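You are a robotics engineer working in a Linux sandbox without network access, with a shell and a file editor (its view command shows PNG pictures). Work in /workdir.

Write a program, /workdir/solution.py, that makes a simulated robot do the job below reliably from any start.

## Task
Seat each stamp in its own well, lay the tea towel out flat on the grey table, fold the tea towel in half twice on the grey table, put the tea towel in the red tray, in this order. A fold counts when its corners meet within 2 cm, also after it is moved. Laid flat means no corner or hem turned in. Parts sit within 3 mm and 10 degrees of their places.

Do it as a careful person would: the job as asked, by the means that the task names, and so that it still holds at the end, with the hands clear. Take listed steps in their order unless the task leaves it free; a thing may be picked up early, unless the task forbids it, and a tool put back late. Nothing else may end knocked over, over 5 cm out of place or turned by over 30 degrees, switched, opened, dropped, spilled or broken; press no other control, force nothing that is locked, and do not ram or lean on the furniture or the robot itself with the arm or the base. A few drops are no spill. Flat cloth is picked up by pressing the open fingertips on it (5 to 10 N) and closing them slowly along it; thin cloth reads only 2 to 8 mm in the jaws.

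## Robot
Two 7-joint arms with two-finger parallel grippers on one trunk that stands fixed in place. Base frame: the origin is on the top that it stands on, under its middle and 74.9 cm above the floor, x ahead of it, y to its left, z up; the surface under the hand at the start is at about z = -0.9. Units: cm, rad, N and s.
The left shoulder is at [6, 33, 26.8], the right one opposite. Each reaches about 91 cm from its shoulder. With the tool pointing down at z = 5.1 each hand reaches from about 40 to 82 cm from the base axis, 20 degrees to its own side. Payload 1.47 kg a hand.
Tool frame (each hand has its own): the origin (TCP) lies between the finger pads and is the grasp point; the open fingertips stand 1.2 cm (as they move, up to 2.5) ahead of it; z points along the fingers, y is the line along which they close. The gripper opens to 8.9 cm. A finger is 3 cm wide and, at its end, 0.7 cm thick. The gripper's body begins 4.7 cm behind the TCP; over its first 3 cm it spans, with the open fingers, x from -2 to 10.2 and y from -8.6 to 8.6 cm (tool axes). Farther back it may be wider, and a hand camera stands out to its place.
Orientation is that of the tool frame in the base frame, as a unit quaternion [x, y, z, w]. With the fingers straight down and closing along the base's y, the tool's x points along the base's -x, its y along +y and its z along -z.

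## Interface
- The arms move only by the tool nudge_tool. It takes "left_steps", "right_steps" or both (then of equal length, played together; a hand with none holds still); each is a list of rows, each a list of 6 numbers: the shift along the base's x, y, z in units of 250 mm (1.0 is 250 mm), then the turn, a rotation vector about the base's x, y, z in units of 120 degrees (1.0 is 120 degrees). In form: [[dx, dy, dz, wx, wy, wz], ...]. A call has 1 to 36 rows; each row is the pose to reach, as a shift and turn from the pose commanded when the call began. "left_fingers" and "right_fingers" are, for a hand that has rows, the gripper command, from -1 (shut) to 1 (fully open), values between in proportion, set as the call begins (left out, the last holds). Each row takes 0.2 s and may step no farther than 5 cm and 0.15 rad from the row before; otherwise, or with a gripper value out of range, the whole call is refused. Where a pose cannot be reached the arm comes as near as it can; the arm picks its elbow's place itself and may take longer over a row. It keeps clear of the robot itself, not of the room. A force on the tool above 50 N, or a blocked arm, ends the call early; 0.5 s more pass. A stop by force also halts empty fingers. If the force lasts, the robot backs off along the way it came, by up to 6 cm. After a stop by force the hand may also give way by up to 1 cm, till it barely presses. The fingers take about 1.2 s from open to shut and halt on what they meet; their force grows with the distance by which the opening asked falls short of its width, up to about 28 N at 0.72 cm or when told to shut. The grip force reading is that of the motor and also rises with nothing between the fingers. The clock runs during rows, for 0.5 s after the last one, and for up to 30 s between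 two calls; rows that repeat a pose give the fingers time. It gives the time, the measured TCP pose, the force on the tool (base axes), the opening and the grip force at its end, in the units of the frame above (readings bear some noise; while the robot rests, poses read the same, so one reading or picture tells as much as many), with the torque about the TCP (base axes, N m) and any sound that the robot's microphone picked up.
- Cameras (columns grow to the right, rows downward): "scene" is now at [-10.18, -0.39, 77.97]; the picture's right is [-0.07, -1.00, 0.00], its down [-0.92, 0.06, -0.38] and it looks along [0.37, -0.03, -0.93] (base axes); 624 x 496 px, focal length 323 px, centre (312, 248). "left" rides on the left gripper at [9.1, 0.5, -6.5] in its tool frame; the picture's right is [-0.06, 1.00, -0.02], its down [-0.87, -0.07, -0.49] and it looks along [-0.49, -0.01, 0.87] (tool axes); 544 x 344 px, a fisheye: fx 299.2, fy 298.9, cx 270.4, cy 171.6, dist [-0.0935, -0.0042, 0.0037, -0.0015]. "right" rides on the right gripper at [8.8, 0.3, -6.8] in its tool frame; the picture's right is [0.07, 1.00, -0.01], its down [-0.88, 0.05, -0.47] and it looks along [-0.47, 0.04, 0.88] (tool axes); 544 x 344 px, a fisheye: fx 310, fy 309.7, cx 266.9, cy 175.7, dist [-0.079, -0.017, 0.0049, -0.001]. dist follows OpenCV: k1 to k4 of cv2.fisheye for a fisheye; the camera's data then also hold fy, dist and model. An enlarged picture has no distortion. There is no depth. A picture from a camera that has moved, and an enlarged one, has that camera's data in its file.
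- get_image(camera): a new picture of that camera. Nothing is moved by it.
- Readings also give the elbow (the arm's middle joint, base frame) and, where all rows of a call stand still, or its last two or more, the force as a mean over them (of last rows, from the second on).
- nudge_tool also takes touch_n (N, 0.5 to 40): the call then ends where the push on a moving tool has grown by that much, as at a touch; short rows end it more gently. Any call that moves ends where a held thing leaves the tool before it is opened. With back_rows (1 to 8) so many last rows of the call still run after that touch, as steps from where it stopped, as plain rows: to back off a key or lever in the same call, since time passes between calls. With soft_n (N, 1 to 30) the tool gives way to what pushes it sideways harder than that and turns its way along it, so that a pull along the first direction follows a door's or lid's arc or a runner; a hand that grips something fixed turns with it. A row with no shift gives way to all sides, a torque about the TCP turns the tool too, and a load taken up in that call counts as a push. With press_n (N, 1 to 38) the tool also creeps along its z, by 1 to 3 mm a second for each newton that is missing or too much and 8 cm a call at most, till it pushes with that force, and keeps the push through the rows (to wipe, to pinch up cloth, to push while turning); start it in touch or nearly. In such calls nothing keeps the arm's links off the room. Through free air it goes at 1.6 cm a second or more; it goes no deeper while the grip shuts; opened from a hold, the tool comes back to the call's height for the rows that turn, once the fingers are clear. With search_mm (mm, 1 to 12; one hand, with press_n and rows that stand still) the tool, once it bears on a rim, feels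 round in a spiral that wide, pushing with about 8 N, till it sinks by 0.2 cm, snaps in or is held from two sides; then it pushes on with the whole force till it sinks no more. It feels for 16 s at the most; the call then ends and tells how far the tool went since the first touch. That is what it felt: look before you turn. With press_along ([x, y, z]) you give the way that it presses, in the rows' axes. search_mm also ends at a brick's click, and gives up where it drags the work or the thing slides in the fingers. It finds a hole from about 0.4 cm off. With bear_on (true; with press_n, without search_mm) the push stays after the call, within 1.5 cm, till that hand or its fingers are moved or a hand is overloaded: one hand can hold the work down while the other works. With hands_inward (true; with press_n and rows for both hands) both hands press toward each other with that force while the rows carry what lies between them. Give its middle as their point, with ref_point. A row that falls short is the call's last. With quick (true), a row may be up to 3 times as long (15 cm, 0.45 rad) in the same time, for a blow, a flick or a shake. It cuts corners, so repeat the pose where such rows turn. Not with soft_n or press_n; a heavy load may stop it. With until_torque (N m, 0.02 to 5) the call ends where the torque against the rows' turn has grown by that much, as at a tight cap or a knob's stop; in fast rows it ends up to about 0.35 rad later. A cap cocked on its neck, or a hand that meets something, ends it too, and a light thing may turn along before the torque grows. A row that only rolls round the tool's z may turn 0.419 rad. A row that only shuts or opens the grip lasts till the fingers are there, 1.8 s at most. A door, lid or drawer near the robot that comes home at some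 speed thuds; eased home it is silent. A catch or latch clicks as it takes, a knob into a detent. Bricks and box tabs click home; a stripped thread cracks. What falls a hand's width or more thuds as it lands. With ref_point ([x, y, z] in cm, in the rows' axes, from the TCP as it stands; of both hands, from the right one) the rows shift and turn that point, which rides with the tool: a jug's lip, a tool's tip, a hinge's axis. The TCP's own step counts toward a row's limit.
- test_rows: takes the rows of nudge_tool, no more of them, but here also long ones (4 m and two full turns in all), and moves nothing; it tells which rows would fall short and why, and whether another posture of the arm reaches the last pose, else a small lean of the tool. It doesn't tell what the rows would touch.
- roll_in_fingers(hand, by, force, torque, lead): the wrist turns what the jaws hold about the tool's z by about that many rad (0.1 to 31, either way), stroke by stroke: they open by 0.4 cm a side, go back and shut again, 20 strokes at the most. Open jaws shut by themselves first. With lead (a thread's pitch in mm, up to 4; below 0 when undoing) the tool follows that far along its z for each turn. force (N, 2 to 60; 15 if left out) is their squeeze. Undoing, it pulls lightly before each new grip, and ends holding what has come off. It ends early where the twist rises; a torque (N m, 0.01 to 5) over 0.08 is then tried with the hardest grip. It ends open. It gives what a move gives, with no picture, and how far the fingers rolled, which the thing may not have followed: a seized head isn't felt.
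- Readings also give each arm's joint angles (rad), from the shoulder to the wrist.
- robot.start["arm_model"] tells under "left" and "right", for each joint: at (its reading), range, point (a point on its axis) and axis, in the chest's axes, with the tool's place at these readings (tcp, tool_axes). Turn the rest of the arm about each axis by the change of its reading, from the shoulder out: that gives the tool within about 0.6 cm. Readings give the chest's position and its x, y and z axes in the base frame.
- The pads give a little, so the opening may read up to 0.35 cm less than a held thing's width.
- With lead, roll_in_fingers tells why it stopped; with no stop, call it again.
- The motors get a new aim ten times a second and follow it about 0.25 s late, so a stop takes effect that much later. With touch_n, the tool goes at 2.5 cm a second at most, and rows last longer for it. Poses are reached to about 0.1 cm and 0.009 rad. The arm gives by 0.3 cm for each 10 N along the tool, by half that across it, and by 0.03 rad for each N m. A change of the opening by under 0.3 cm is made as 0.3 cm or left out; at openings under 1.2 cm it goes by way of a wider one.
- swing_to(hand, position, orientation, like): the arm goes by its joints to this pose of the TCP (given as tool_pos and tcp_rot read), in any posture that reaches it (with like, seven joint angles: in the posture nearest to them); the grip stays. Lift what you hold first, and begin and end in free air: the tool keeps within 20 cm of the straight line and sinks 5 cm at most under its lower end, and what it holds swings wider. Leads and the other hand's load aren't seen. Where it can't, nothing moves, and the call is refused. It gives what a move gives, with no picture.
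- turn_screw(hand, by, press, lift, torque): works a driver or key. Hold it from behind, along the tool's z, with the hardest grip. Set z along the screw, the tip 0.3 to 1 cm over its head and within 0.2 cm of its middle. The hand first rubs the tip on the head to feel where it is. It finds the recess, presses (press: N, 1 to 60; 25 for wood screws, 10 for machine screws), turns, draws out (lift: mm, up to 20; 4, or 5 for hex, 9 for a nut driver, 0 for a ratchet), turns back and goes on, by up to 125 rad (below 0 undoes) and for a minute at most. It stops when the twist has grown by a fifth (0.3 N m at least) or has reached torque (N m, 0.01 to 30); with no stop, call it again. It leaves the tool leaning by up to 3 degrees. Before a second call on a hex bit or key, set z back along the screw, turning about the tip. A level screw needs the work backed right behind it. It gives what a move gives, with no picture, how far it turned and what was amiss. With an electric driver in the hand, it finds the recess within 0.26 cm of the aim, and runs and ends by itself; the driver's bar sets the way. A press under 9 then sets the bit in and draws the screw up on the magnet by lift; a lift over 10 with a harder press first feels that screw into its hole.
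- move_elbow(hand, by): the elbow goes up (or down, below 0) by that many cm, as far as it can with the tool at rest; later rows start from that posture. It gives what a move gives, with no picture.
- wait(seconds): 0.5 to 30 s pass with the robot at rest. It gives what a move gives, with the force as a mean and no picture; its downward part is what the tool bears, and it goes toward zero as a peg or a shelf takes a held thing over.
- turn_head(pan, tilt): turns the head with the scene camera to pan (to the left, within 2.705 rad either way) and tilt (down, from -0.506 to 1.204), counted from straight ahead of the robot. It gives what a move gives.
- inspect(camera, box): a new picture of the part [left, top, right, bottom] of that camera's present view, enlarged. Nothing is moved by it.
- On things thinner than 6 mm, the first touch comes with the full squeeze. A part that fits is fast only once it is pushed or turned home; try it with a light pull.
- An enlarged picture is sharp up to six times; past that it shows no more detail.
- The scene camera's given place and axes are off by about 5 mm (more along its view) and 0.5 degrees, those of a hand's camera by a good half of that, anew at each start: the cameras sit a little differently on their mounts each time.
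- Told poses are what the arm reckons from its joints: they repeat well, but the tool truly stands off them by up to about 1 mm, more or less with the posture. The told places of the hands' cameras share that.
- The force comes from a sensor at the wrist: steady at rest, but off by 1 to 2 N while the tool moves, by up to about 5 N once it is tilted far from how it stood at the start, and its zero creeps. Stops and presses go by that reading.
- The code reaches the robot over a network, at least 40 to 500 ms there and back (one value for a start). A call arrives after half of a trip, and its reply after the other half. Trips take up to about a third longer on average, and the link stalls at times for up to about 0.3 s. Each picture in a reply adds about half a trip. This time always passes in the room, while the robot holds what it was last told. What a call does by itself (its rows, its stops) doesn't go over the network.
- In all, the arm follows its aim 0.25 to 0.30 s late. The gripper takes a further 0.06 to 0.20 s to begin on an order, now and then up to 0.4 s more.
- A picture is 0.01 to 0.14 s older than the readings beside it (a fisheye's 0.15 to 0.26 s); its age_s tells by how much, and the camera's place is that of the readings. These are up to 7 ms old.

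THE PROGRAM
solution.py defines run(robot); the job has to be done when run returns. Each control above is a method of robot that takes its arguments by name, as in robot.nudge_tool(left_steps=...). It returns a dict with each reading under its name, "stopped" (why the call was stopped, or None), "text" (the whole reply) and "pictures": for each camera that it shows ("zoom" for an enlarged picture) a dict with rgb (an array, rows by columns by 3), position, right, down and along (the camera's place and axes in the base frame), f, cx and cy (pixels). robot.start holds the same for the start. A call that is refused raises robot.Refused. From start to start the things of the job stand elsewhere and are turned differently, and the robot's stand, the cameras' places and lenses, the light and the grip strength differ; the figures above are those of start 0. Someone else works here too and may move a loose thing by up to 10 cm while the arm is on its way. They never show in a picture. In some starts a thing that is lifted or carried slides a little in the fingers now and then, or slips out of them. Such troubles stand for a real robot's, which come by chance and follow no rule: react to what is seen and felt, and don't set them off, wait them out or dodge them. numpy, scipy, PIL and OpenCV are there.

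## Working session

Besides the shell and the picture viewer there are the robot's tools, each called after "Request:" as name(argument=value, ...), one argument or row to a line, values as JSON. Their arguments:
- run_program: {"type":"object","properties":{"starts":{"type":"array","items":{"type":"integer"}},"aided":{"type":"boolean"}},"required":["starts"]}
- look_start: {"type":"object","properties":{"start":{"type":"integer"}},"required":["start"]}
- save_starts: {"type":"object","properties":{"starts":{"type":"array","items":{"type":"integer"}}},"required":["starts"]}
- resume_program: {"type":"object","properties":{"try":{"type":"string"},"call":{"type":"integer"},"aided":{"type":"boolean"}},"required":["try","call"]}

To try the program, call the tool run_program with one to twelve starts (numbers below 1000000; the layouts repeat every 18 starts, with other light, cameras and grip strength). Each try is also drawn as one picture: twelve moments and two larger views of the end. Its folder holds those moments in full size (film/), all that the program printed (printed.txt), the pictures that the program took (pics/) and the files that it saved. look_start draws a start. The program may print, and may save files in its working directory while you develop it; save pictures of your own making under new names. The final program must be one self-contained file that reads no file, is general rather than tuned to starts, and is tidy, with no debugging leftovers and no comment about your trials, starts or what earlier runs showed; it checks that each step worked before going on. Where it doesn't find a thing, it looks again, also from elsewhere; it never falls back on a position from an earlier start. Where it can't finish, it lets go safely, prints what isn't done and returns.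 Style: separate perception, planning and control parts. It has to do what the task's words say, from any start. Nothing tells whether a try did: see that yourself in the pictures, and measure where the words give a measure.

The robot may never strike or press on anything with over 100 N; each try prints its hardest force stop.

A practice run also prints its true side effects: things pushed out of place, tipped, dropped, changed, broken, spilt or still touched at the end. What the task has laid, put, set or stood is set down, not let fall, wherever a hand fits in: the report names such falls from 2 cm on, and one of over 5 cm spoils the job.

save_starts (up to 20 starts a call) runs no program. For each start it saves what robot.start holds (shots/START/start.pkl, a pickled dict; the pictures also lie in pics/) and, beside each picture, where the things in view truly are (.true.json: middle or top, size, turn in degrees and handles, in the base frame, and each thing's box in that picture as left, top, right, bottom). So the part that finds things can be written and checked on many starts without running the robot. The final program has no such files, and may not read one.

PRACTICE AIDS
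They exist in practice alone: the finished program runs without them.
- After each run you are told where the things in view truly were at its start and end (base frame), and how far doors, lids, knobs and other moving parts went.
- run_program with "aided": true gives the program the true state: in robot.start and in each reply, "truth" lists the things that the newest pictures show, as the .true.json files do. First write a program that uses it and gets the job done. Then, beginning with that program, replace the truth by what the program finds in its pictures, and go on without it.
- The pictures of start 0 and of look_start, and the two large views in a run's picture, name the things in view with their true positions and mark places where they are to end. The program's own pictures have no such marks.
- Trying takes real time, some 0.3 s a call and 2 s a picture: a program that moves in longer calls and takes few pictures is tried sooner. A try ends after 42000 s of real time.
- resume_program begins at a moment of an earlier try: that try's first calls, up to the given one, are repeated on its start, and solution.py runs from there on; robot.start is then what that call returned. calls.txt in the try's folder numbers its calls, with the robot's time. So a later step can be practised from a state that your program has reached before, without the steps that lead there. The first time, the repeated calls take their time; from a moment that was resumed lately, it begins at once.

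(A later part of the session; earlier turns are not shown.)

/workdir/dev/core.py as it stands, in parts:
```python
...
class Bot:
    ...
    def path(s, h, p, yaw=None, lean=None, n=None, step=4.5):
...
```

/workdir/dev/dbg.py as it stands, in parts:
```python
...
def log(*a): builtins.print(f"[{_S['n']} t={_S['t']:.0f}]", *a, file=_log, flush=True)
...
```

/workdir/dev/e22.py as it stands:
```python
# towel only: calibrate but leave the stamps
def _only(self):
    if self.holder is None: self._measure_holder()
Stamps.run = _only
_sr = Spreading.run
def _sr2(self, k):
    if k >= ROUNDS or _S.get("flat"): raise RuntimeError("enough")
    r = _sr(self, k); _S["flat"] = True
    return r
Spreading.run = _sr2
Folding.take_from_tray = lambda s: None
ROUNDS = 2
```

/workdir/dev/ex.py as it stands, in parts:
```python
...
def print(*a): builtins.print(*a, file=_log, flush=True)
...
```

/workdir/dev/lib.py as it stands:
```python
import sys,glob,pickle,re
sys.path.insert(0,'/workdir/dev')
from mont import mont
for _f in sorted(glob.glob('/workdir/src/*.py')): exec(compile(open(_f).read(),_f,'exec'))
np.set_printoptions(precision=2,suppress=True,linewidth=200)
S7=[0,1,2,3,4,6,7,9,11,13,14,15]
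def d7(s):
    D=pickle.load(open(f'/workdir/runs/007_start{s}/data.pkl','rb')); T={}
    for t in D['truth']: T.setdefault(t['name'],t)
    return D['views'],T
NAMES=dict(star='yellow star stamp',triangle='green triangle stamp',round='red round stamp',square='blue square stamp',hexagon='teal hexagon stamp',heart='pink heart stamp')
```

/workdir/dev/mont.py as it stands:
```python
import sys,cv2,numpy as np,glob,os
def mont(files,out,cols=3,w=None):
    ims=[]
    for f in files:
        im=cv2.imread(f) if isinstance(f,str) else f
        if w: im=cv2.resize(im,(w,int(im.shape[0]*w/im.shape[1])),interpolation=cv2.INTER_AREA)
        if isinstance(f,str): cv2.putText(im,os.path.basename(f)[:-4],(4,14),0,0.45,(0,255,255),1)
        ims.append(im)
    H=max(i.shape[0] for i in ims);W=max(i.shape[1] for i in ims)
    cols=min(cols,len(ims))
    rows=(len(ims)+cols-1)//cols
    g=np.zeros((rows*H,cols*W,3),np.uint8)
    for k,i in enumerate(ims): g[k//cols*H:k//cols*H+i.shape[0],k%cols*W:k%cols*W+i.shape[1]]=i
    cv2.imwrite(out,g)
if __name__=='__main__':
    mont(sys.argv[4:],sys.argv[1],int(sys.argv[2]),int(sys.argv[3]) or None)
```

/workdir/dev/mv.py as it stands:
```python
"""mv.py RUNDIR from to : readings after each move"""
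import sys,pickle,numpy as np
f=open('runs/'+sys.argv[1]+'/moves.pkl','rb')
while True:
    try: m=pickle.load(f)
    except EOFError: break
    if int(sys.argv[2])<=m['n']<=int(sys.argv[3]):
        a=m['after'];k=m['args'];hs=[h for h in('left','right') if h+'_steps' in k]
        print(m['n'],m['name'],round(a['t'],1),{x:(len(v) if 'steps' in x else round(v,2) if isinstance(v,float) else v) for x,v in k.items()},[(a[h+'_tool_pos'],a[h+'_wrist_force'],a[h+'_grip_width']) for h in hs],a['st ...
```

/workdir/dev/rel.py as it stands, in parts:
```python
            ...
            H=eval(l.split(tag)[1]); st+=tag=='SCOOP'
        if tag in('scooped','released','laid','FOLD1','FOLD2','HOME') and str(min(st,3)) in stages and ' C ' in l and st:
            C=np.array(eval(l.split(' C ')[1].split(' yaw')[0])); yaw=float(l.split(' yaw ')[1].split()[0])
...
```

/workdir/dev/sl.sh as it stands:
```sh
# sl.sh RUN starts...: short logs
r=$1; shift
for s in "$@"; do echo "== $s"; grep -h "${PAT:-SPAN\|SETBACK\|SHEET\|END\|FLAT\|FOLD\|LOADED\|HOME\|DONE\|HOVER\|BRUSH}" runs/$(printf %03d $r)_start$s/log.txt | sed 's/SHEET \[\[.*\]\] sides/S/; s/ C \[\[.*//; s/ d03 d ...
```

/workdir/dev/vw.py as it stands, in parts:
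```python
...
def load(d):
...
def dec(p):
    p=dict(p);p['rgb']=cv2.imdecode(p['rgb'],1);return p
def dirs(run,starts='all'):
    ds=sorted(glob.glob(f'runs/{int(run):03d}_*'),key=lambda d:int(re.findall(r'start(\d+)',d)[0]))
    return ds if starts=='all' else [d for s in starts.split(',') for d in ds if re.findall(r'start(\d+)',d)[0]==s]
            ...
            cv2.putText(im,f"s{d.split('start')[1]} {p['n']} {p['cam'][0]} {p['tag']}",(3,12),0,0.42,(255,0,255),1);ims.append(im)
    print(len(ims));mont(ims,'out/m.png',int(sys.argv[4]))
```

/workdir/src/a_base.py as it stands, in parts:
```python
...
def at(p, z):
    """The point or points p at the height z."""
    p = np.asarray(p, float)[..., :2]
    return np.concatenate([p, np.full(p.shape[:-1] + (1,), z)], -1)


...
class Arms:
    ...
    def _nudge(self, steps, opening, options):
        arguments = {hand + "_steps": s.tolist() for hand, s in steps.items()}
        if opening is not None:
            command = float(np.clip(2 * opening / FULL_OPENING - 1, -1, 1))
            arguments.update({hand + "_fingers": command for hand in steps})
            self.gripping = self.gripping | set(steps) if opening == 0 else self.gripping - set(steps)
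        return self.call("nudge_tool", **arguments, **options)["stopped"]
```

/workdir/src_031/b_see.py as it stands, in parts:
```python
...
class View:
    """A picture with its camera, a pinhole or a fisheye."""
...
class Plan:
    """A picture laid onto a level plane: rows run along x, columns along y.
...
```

```bash
cd /workdir; sed -i "s/'released','laid','FOLD1','FOLD2','HOME'/'released','laid'/" dev/rel.py; python3 dev/rel.py 37 all 1; python3 dev/rel.py 37 all 2;  python3 dev/rel.py 37 all 3
```

```text
s0 #1 0.2 0.2 s (0.7 1.2 1.4)(0.8 -0.5 1.7) r (0.2 0.0 0.2)(-0.1 0.6 0.0) l (0.3 0.0 0.2)(-0.1 0.5 0.0)
s1 #1 0.2 0.29 s (0.7 0.8 1.6)(0.8 -0.9 1.7) r (-0.5 -0.4 0.1)(-0.1 0.5 0.6) l (-0.4 -0.4 0.1)(-0.2 0.5 0.3)
s3 #1 0.21 0.21 s (0.7 0.5 1.5)(0.8 -0.8 1.6) r (0.7 -0.9 2.2)(0.2 -0.3 1.9) l (0.8 -0.8 2.0)(-0.1 -0.3 1.4)
s5 #1 0.2 0.2 s (0.7 0.9 1.4)(0.9 -0.9 1.7) r (-0.4 0.1 0.3)(-0.8 0.3 0.2) l (-0.4 0.0 0.4)(-0.7 0.3 0.2)

s9 #1 0.21 0.21 s (0.7 1.4 1.4)(0.8 -0.9 1.7) r (-0.1 0.3 1.6)(-1.0 0.1 0.1) l (-0.2 0.4 1.4)(-1.0 0.1 0.1)
s10 #1 0.2 0.2 s (0.7 1.5 1.6)(0.8 -1.1 1.7) r (-0.0 0.7 0.8)(-0.9 -0.0 0.4) l (-0.0 0.7 0.7)(-0.7 -0.0 0.3)
s12 #1 0.21 0.21 s (0.8 0.7 1.5)(0.7 -1.0 1.6) r (-0.0 -0.6 0.5)(0.6 0.4 2.3) l (0.1 -0.6 0.4)(0.3 0.2 1.5)
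s14 #1 0.27 0.2 s (0.8 1.0 1.6)(0.8 -0.7 1.6) r (-0.4 0.0 0.1)(-1.5 0.2 1.0) l (-0.4 0.0 0.1)(-1.6 0.3 0.8)
s15 #1 0.21 0.21 s (0.8 0.9 1.6)(0.8 -0.5 1.5) r (-0.4 -0.3 0.2)(0.3 0.8 0.5) l (-0.4 -0.2 0.2)(-0.2 1.0 0.2)

s17 #1 0.2 0.2 s (0.7 1.2 1.4)(0.8 -0.8 1.6) r (0.4 0.2 0.1)(-0.3 0.8 0.0) l (0.5 0.1 0.2)(-0.2 0.7 0.0)
s0 #2 0.29 0.23 s (0.6 0.8 1.5)(0.6 1.5 1.1) r (-1.5 -0.5 0.2)(0.6 0.3 0.1)(0.0 0.0 0.0) all 2.8 l (-1.4 -0.5 0.2)(0.7 0.3 0.1)(0.0 0.0 0.0) all 2.8
s1 #2 0.29 0.32 s (0.8 1.5 1.7)(0.9 1.1 1.6) r (-0.7 1.8 0.2)(0.5 0.4 0.1)(0.0 0.0 0.0) all 2.3 l (-0.6 2.0 0.2)(0.5 0.5 0.1)(0.0 0.0 0.0) all 2.4
s3 #2 0.27 0.23 s (0.8 1.7 1.5)(0.6 1.2 1.4) r (0.0 0.5 1.1)(0.3 -1.9 0.2)(0.5 -2.0 0.1) all 2.7 l (-0.1 0.6 0.7)(0.3 -1.8 0.2)(0.5 -1.9 0.1) all 2.6
s5 #2 0.29 0.29 s (0.8 1.3 1.6)(0.7 1.1 1.3) r (0.6 -0.4 0.4)(1.9 -1.3 0.1)(0.0 0.0 0.0) all 2.4 l (0.6 -0.4 0.3)(1.9 -1.3 0.1)(0.0 0.0 0.0) all 2.5


s10 #2 0.28 0.28 s (0.8 1.4 2.3)(0.6 1.2 1.4) r (1.4 0.3 0.9)(1.5 -1.7 0.1)(0.0 0.0 0.0) all 2.8 l (1.2 0.5 0.6)(1.5 -1.7 0.1)(0.0 0.0 0.0) all 2.8
s12 #2 0.27 0.24 s (0.9 1.8 1.7)(0.8 1.7 1.6) r (0.2 -0.3 0.2)(-1.0 2.0 0.1)(0.0 0.0 0.0) all 2.6 l (0.2 -0.3 0.2)(-1.1 2.0 0.1)(0.0 0.0 0.0) all 2.6
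s14 #2 0.32 0.27 s (0.8 1.3 1.7)(0.8 1.1 1.4) r (-1.3 1.3 0.2)(-0.4 -1.8 0.1)(0.0 0.0 0.0) all 3.5 l (-0.6 3.4 0.2)(0.0 0.0 0.0)(0.6 2.1 0.0) all 3.8
s15 #2 0.28 0.23 s (0.9 1.4 2.0)(0.8 1.3 1.4) r (4.5 1.2 0.6)(0.9 0.1 0.2)(0.0 0.0 0.0) all 6.2 l (-1.1 1.7 0.2)(0.9 0.3 0.1)(0.0 0.0 0.0) all 2.9

s17 #2 0.29 0.23 s (1.3 0.3 2.7)(0.9 0.8 1.7) r (-1.3 1.4 0.1)(0.0 0.0 0.0)(0.7 0.3 0.0) all 3.2 l (-1.3 1.4 0.1)(0.0 0.0 0.0)(0.8 0.4 0.0) all 3.2
s0 #3 1.04 0.36 s (0.9 -1.2 2.6)(0.8 -0.2 1.7)(0.2 -1.6 0.2)(-0.0 -1.9 -0.0) r (1.7 0.6 0.7)(1.8 1.1 0.4)(-0.4 -0.4 0.1) all 2.7


s5 #3 1.04 0.43 s (1.5 -0.6 2.9)(0.4 0.2 0.6)(0.3 0.2 0.4)(0.3 0.9 0.4) r (2.1 -1.0 0.6)(-0.2 -0.8 0.1)(1.9 -1.3 0.1) all 2.4


s10 #3 0.28 0.32 s (0.7 -1.7 1.8)(0.5 0.9 0.8)(0.4 -0.2 0.8)(1.7 1.6 -1.1) r (0.1 -2.7 1.5)(-4.1 13.7 0.1)(0.8 -1.8 0.0) all 17.0
s12 #3 0.45 0.36 s (1.7 -1.2 3.0)(1.8 -0.9 2.9)(1.1 1.4 1.8)(1.0 1.0 1.5) r (0.3 -2.4 0.1)(-0.3 0.3 0.1)(0.0 0.0 0.0) all 2.8

s15 #3 0.97 0.44 s (1.6 -0.8 3.0)(0.9 0.3 1.4)(0.8 1.2 1.1)(0.4 0.8 0.4) r (1.3 -1.7 1.0)(1.1 -1.1 0.3)(-1.0 -0.5 0.1) all 2.7
```

```bash
cd /workdir && cat > dev/f2.py <<'E'
"""f2.py RUN stage: lower corners (relative to where they were after the scoop) at mid-arc / placed / released; top corners likewise"""
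import sys,re,numpy as np
sys.path.insert(0,'dev')
import vw
def T(v,a): c,s=np.cos(a),np.sin(a); return np.array([v[0]*c+v[1]*s,-v[0]*s+v[1]*c,v[2]])
f=lambda v:'(%.1f %.1f %.1f)'%tuple(v)
for D in vw.dirs(sys.argv[1],sys.argv[3] if len(sys.argv)>3 else 'all'):
    st=0;out='';V=None
    for l in open(D+'/log.txt'):
        tag=l.split('] ')[1].split()[0] if '] ' in l else ''
        if tag=='FLAT': st=0
        if tag in('SCOOP','FEET'): H=eval(l.split(tag)[1]); st+=tag=='SCOOP'
        if st!=int(sys.argv[2]): continue
        if ' C ' in l: C=np.array(eval(l.split(' C ')[1].split(' yaw')[0])); yaw=float(l.split(' yaw ')[1].split()[0])
        if tag=='scooped': o=np.argsort(C[:,0]); lo,hi=o[:2],o[2:]; C0=C[lo].mean(0); out+='s'+D.split('start')[1]
        if tag=='SEEN' and ' -1 ' in l:
            n=int(l[1:].split()[0]); p=[p for p in vw.load(D) if p['n']==n][0]; Cm=np.array(p['truth']['tea towel']['own_corners']); e=eval(l.split('SEEN -1')[1])
            out+=' mid'+f(T(Cm[lo].mean(0)-C0,yaw))+f' seen-exp {e[0][0]} {e[1][0]} true-seen {np.mean(e[0][1],0).round(1)}'
        if tag=='HOVER': out+=' none'
        if tag=='placed': out+=' placed'+f(T(C[lo].mean(0)-C0,yaw))+' tips'+f(T(np.array(H[0][1])-C0,yaw))
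        if tag=='released': out+=' top'+f(T(C[hi].mean(0)-C0,yaw))
    if out: print(out)
E
python3 dev/f2.py 37 2
```

```text
s0 none placed(1.1 0.4 0.2) tips(1.7 -1.7 1.5) top(-1.0 -0.4 0.1)
s1 mid(0.4 0.0 0.0) seen-exp [0.6, 0.1] [0.6, 0.6] true-seen [ 0.2 -0.2] placed(0.5 -0.1 -0.1) tips(2.6 0.2 1.2) top(-0.5 1.8 -0.1)
s3 none placed(-0.2 -0.0 -0.6) tips(2.5 0.4 0.7) top(-0.5 2.2 -0.2)
s5 mid(0.5 -0.0 0.0) seen-exp [-0.4, -0.2] [1.0, -0.3] true-seen [ 1.  -0.2] placed(0.7 0.1 0.0) tips(2.0 0.2 1.3) top(-0.7 1.6 0.0)
s10 mid(0.3 0.0 0.0) seen-exp [-0.1, -0.1] [0.0, -0.3] true-seen [ 0.4 -0.4] placed(0.4 -0.3 -0.0) tips(2.4 0.4 1.2) top(-0.6 1.6 0.3)
s12 mid(0.2 0.0 -0.0) seen-exp [0.4, 0.5] [0.7, 0.8] true-seen [0.9 0.2] placed(-0.1 -0.2 -0.7) tips(1.7 -0.1 0.6) top(-1.1 1.9 -0.8)
s14 mid(0.3 -0.1 0.0) seen-exp [0.0, -0.5] [0.6, -0.6] true-seen [ 0.5 -1. ] placed(0.5 -0.1 -0.3) tips(2.2 1.0 1.1) top(-0.9 2.4 -0.3)
s15 mid(0.4 0.0 0.0) seen-exp [0.3, 0.8] [0.6, 0.8] true-seen [ 0.3 -0.2] placed(1.2 0.4 0.0) tips(2.5 0.2 1.4) top(1.9 1.8 0.2)
s17 mid(0.4 0.0 0.0) seen-exp [0.5, 2.1] [0.5, 2.1] true-seen [ 0.8 -0.4] placed(0.4 0.0 0.1) tips(2.1 0.3 1.5) top(-1.8 1.3 0.1)
```

```bash
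cd /workdir; PAT="SETBACK\|SHEET\|SPAN\|BRUSH\|FLAT" sh dev/sl.sh 37 5 9 10 | cut -c1-110 | awk '/^==/{f=0} /FLAT/{f=1} !f' ; tail -8 runs/037_start9/log.txt | grep -v "^ \|Trace\|^[A-Za-z]" | cut -c1-220; grep -n "STOP\|LEAN\|SETBACK" runs/037_start17/log.txt | cut -c1-200
```

```text
== 5
[83] SPAN 46.7
[106] SPAN 34.9
[117] S [31.5 40.6 31.1 42.9] skew -2.9 gaps [1.1 0.0 0.6 1.2] dent 0.8
[129] S [31.2 43.4 31.0 42. ] skew -1.7 gaps [1.0 0.4 0.5 0.7] dent 0.7
[141] S [30.1 42.7 31.7 43.8 ] skew -2.1 gaps [0.4 0.3 0.4 1.2] dent 0.6
[153] S [30.6 43.6 31.9 43.6 ] skew -0.4 gaps [0.4 0.2 0.2 0.9 ] dent 0.6
[159] BRUSH 3
[163] S [30.6 43.7 31.7 43.0] skew 0.1 gaps [0.5 0.1 0.4 1.5] dent 1.2
[169] BRUSH 3
[173] S [30.6 43.8 31.7 42.6] skew 0.6 gaps [0.5 0.3 0.5 2.5] dent 2.1
[173] SETBACK a corner or a hem is turned in ['_sr2', 'run', '_smooth']
[218] SPAN 46.9
[241] SPAN 34.9
[252] S [31.8 41.7 31.3 43.3] skew 0.2 gaps [1.5 0.0 0.0 0.3] dent 0.5
[264] S [31.7 43.4 31.2 42.8] skew 0.4 gaps [1.4 0.1 0.0 0.3 ] dent 0.5
[270] BRUSH 0
[274] S [31.7 43.2 30.9 43.8] skew 0.6 gaps [0.6 0.1 0.1 0.0] dent 0.3
== 9
[85] SPAN 42.3
[107] SPAN 34.9
[118] S [29.3 41.2 31.2 42.3] skew -2.3 gaps [0.6 1.4 0.5 0.9] dent 1.5
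[138] S [30.5 43.9 30.6 41.4] skew -2.7 gaps [0.5 0.6 0.4 0.3] dent 0.7
[150] S [29.6 43.1 31.3 43.1] skew -2.6 gaps [0.2 0.4 0.3 0.7] dent 1.7
[162] S [30.8 43.0 30.5 42.7] skew -2.7 gaps [0.3 0.3 0.3 0.4] dent 2.0
[174] S [30.8 43.8 31.2 43.2] skew 0.1 gaps [0.5 0.1 0.5 0.1] dent 1.9
[174] SETBACK a corner or a hem is turned in ['_sr2', 'run', '_smooth']
[230] SPAN 47.0
[253] SPAN 35.0
[264] S [31.4 41.3 29.4 43.5] skew -0.3 gaps [0.9 0.4 0.6 0.2] dent 0.9
[285] S [31. 43.8 30.6 42.8] skew 0.4 gaps [0.6 0.2 0.5 0.0] dent 0.8
== 10
[83] SPAN 44.5
[105] SPAN 34.8
[116] S [30.5 42.4 30.8 41.5] skew -2.9 gaps [0.2 0.1 0.4 1.3] dent 0.9
[129] S [29.8 42.0 31.1 43.3] skew -3.3 gaps [0.1 0.1 0.3 1.4] dent 1.1
[141] S [30.2 42.3 30.8 42.8] skew -3.4 gaps [0.0 0.0 0.3 1.3] dent 1.1
[153] S [30.9 43.6 31.4 43.3] skew -0.9 gaps [0.1 0.3 0.2 1.2 ] dent 0.3
[165] S [31.1 43.7 31.5 43.4] skew -0.4 gaps [0.1 0.1 0.3 1.2] dent 0.5
[171] BRUSH 3
[175] S [31.3 43.6 31.3 43.4] skew -0.4 gaps [0.1 0.1 0.4 0.1 ] dent 1.8
[175] SETBACK a corner or a hem is turned in ['_sr2', 'run', '_smooth']
[220] SPAN 47.1
[243] SPAN 34.9
[254] S [31.3 41.5 30.9 43.0] skew -1.3 gaps [0.3 0.2 1.0 0.4] dent 0.7
[266] S [30.8 43.6 31.2 42.8] skew -0.6 gaps [0.1 0.1 0.7 0.1] dent 0.6

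22:[192 t=333] LEAN 0.45
35:[265 t=457] LEAN 0.48
53:[366 t=628] LEAN 0.52
54:[372 t=637] SETBACK the fingers do not reach the towel ['_take_far_edge', '_scoop', 'press_on']
55:[374 t=644]   STOP stopped in row 2 (left hand): the force on the tool passed its limit at 61 N (the readings are from after the stop); the commanded pose is now the measured one
56:[374 t=644] SETBACK stopped in row 2 (left hand): the force on the tool passed its limit at 61 N (the readings are from after the stop); the commanded pose is now the measured one ['let_go', 'shift
57:[376 t=651]   STOP stopped in row 3 (right hand): the force on the tool passed its limit at 57 N (the readings are from after the stop); the commanded pose is now the measured one
58:[376 t=651] SETBACK stopped in row 3 (right hand): the force on the tool passed its limit at 57 N (the readings are from after the stop); the commanded pose is now the measured one ['let_go', 'shif
```

```bash
cd /workdir && python3 dev/mv.py 037_start17 361 376 | cut -c1-250 | sed "s/nudge_tool//; s/'left_steps': //; s/'right_steps': [0-9]*//"; grep "SHEET\|SEEN" runs/037_start17/log.txt | tail -2 | cut -c1-200; grep "SHEET\|FOLD1" runs/037_start9/log.txt | tail -4 | cut -c1-200; python3 - <<'E'
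import sys; sys.path.insert(0,'/workdir/dev')
import os; os.chdir('/workdir')
from lib import *
import vw
ims=[]
for s,n in ((5,153),(5,173),(9,118),(9,174),(10,165),(10,175),(9,-1),(17,-1)):
    V=[p for p in vw.load(f'runs/037_start{s}') if 'measure' in p['stack']]
    p=V[-1] if n<0 else [p for p in V if p['n']==n][0]
    C=np.array(p['truth']['tea towel']['middle'])
    pl=Plan(View(vw.dec(p)),at(C,0),np.array([23,25]),0.125,(0,0),False)
    im=np.ascontiguousarray(pl.rgb.astype(np.uint8)[::-1,::-1,::-1]); cv2.putText(im,f"s{s} {p['n']}",(3,12),0,0.42,(255,0,255),1); ims.append(im)
mont(ims,'out/m.png',4)
E
```

```text
361  622.0 {11, , 'left_fingers': 0.61, 'right_fingers': 0.61} [([57.25, 7.38, 5.88], [0.6, 1.2, 0.7], 7.24), ([57.18, -7.4, 5.76], [-1.0, -0.9, -0.3], 7.16)] 
362 wait 623.2 {'seconds': 0.5} [] 
364 wait 624.8 {'seconds': 0.5} [] 
366  627.9 {2, , 'left_fingers': 0.61, 'right_fingers': 0.61} [([55.92, 7.32, 1.08], [6.4, 0.3, 1.8], 7.13), ([57.25, -7.56, 0.93], [-1.0, -0.9, 0.0], 7.16)] 
367  629.5 {4, , 'press_n': 5} [([55.92, 7.33, 1.08], [6.3, 0.3, 1.8], 7.13), ([56.82, -7.35, 0.08], [-1.0, -1.2, 0.7], 7.2)] 
368  631.0 {4, , 'press_n': 5} [([55.92, 7.33, 1.08], [6.3, 0.1, 1.9], 7.13), ([56.7, -7.37, -0.03], [0.0, -1.3, 4.7], 7.24)] 
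369  632.6 {4, , 'press_n': 5} [([55.92, 7.33, 1.08], [6.4, 0.2, 1.8], 7.13), ([56.66, -7.36, -0.06], [-0.2, -1.7, 6.3], 7.27)] 
370  634.1 {4, , 'press_n': 5} [([55.92, 7.33, 1.08], [6.2, 0.3, 1.8], 7.13), ([56.66, -7.36, -0.05], [-0.4, -1.6, 5.6], 7.27)] 
371  635.7 {4, , 'press_n': 5} [([55.92, 7.33, 1.08], [6.2, 0.2, 1.9], 7.13), ([56.66, -7.36, -0.05], [-0.5, -1.7, 5.6], 7.27)] 
372  637.3 {4, , 'press_n': 5} [([55.92, 7.33, 1.08], [6.2, 0.3, 1.9], 7.13), ([56.66, -7.36, -0.05], [-0.3, -1.7, 5.6], 7.27)] 
373  643.1 {1, 'left_fingers': -0.33} [([57.03, 7.43, 0.93], [34.0, -5.6, -14.4], 4.84)] 
374  644.1 {3} [([56.9, 7.46, 0.86], [1.0, 1.7, 0.7], 5.76)] stopped in row 2 (left hand): the force on the tool passed its limit at 61 N (the readings are from after the stop); the commanded pose is now the measured one
375  649.9 {, 'right_fingers': -0.33} [([57.58, -7.3, 1.27], [11.6, 0.5, 15.2], 3.96)] 
376  651.0 {} [([57.87, -7.52, 1.88], [5.2, 0.1, -2.7], 3.08)] stopped in row 3 (right hand): the force on the tool passed its limit at 57 N (the readings are from after the stop); the commanded pose is now the measured one
[359 t=614] SHEET [[56.9, 8.6], [34.1, 8.1], [34.5, -7.9], [56.8, -8.6]] sides [22.87 16.04 22.33 17.18] skew -0.37 gaps [1.54 0.79 0.35 0.9 ] dent 1.48
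[365 t=625] SEEN 1 [([-1.7, 0.0], []), ([0.2, -0.1], [[-1.1, 0.8], [-2.5, 2.0], [-3.3, 1.5], [-0.2, 0.8]])]
[346 t=678] SHEET [[44.9, 26.7], [29.4, 25.9], [30.0, -17.1], [45.7, -17.6]] sides [15.53 42.92 15.76 44.31] skew -0.2 gaps [0.11 0.15 0.2  0.57] dent 0.48
[356 t=700] SHEET [[45.1, 26.4], [29.5, 25.9], [30.0, -17.2], [45.8, -17.5]] sides [15.57 43.13 15.75 43.98] skew -0.28 gaps [0.1  0.07 0.24 0.47] dent 0.4
[357 t=700] FOLD1 d03 d12 d01 d32 [0.9, 1.5, 42.2, 41.9] all 42.2 0.5 C [[29.5, -16.8, -0.2], [29.5, 25.4, 1.2], [29.7, 25.1, -0.3], [30.4, -16.8, -0.3]] yaw 0.0 z -0.39
[369 t=733] SHEET [[58.1, 10.8], [15.5, 3.8], [14.1, -7.2], [58.0, -7.6]] sides [43.16 11.16 43.9  18.31] skew 3.55 gaps [2.67 0.63 0.47 0.04] dent 8.31Traceback (most recent call last):
  File "<stdin>", line 9, in <module>
KeyError: 'middle'
```

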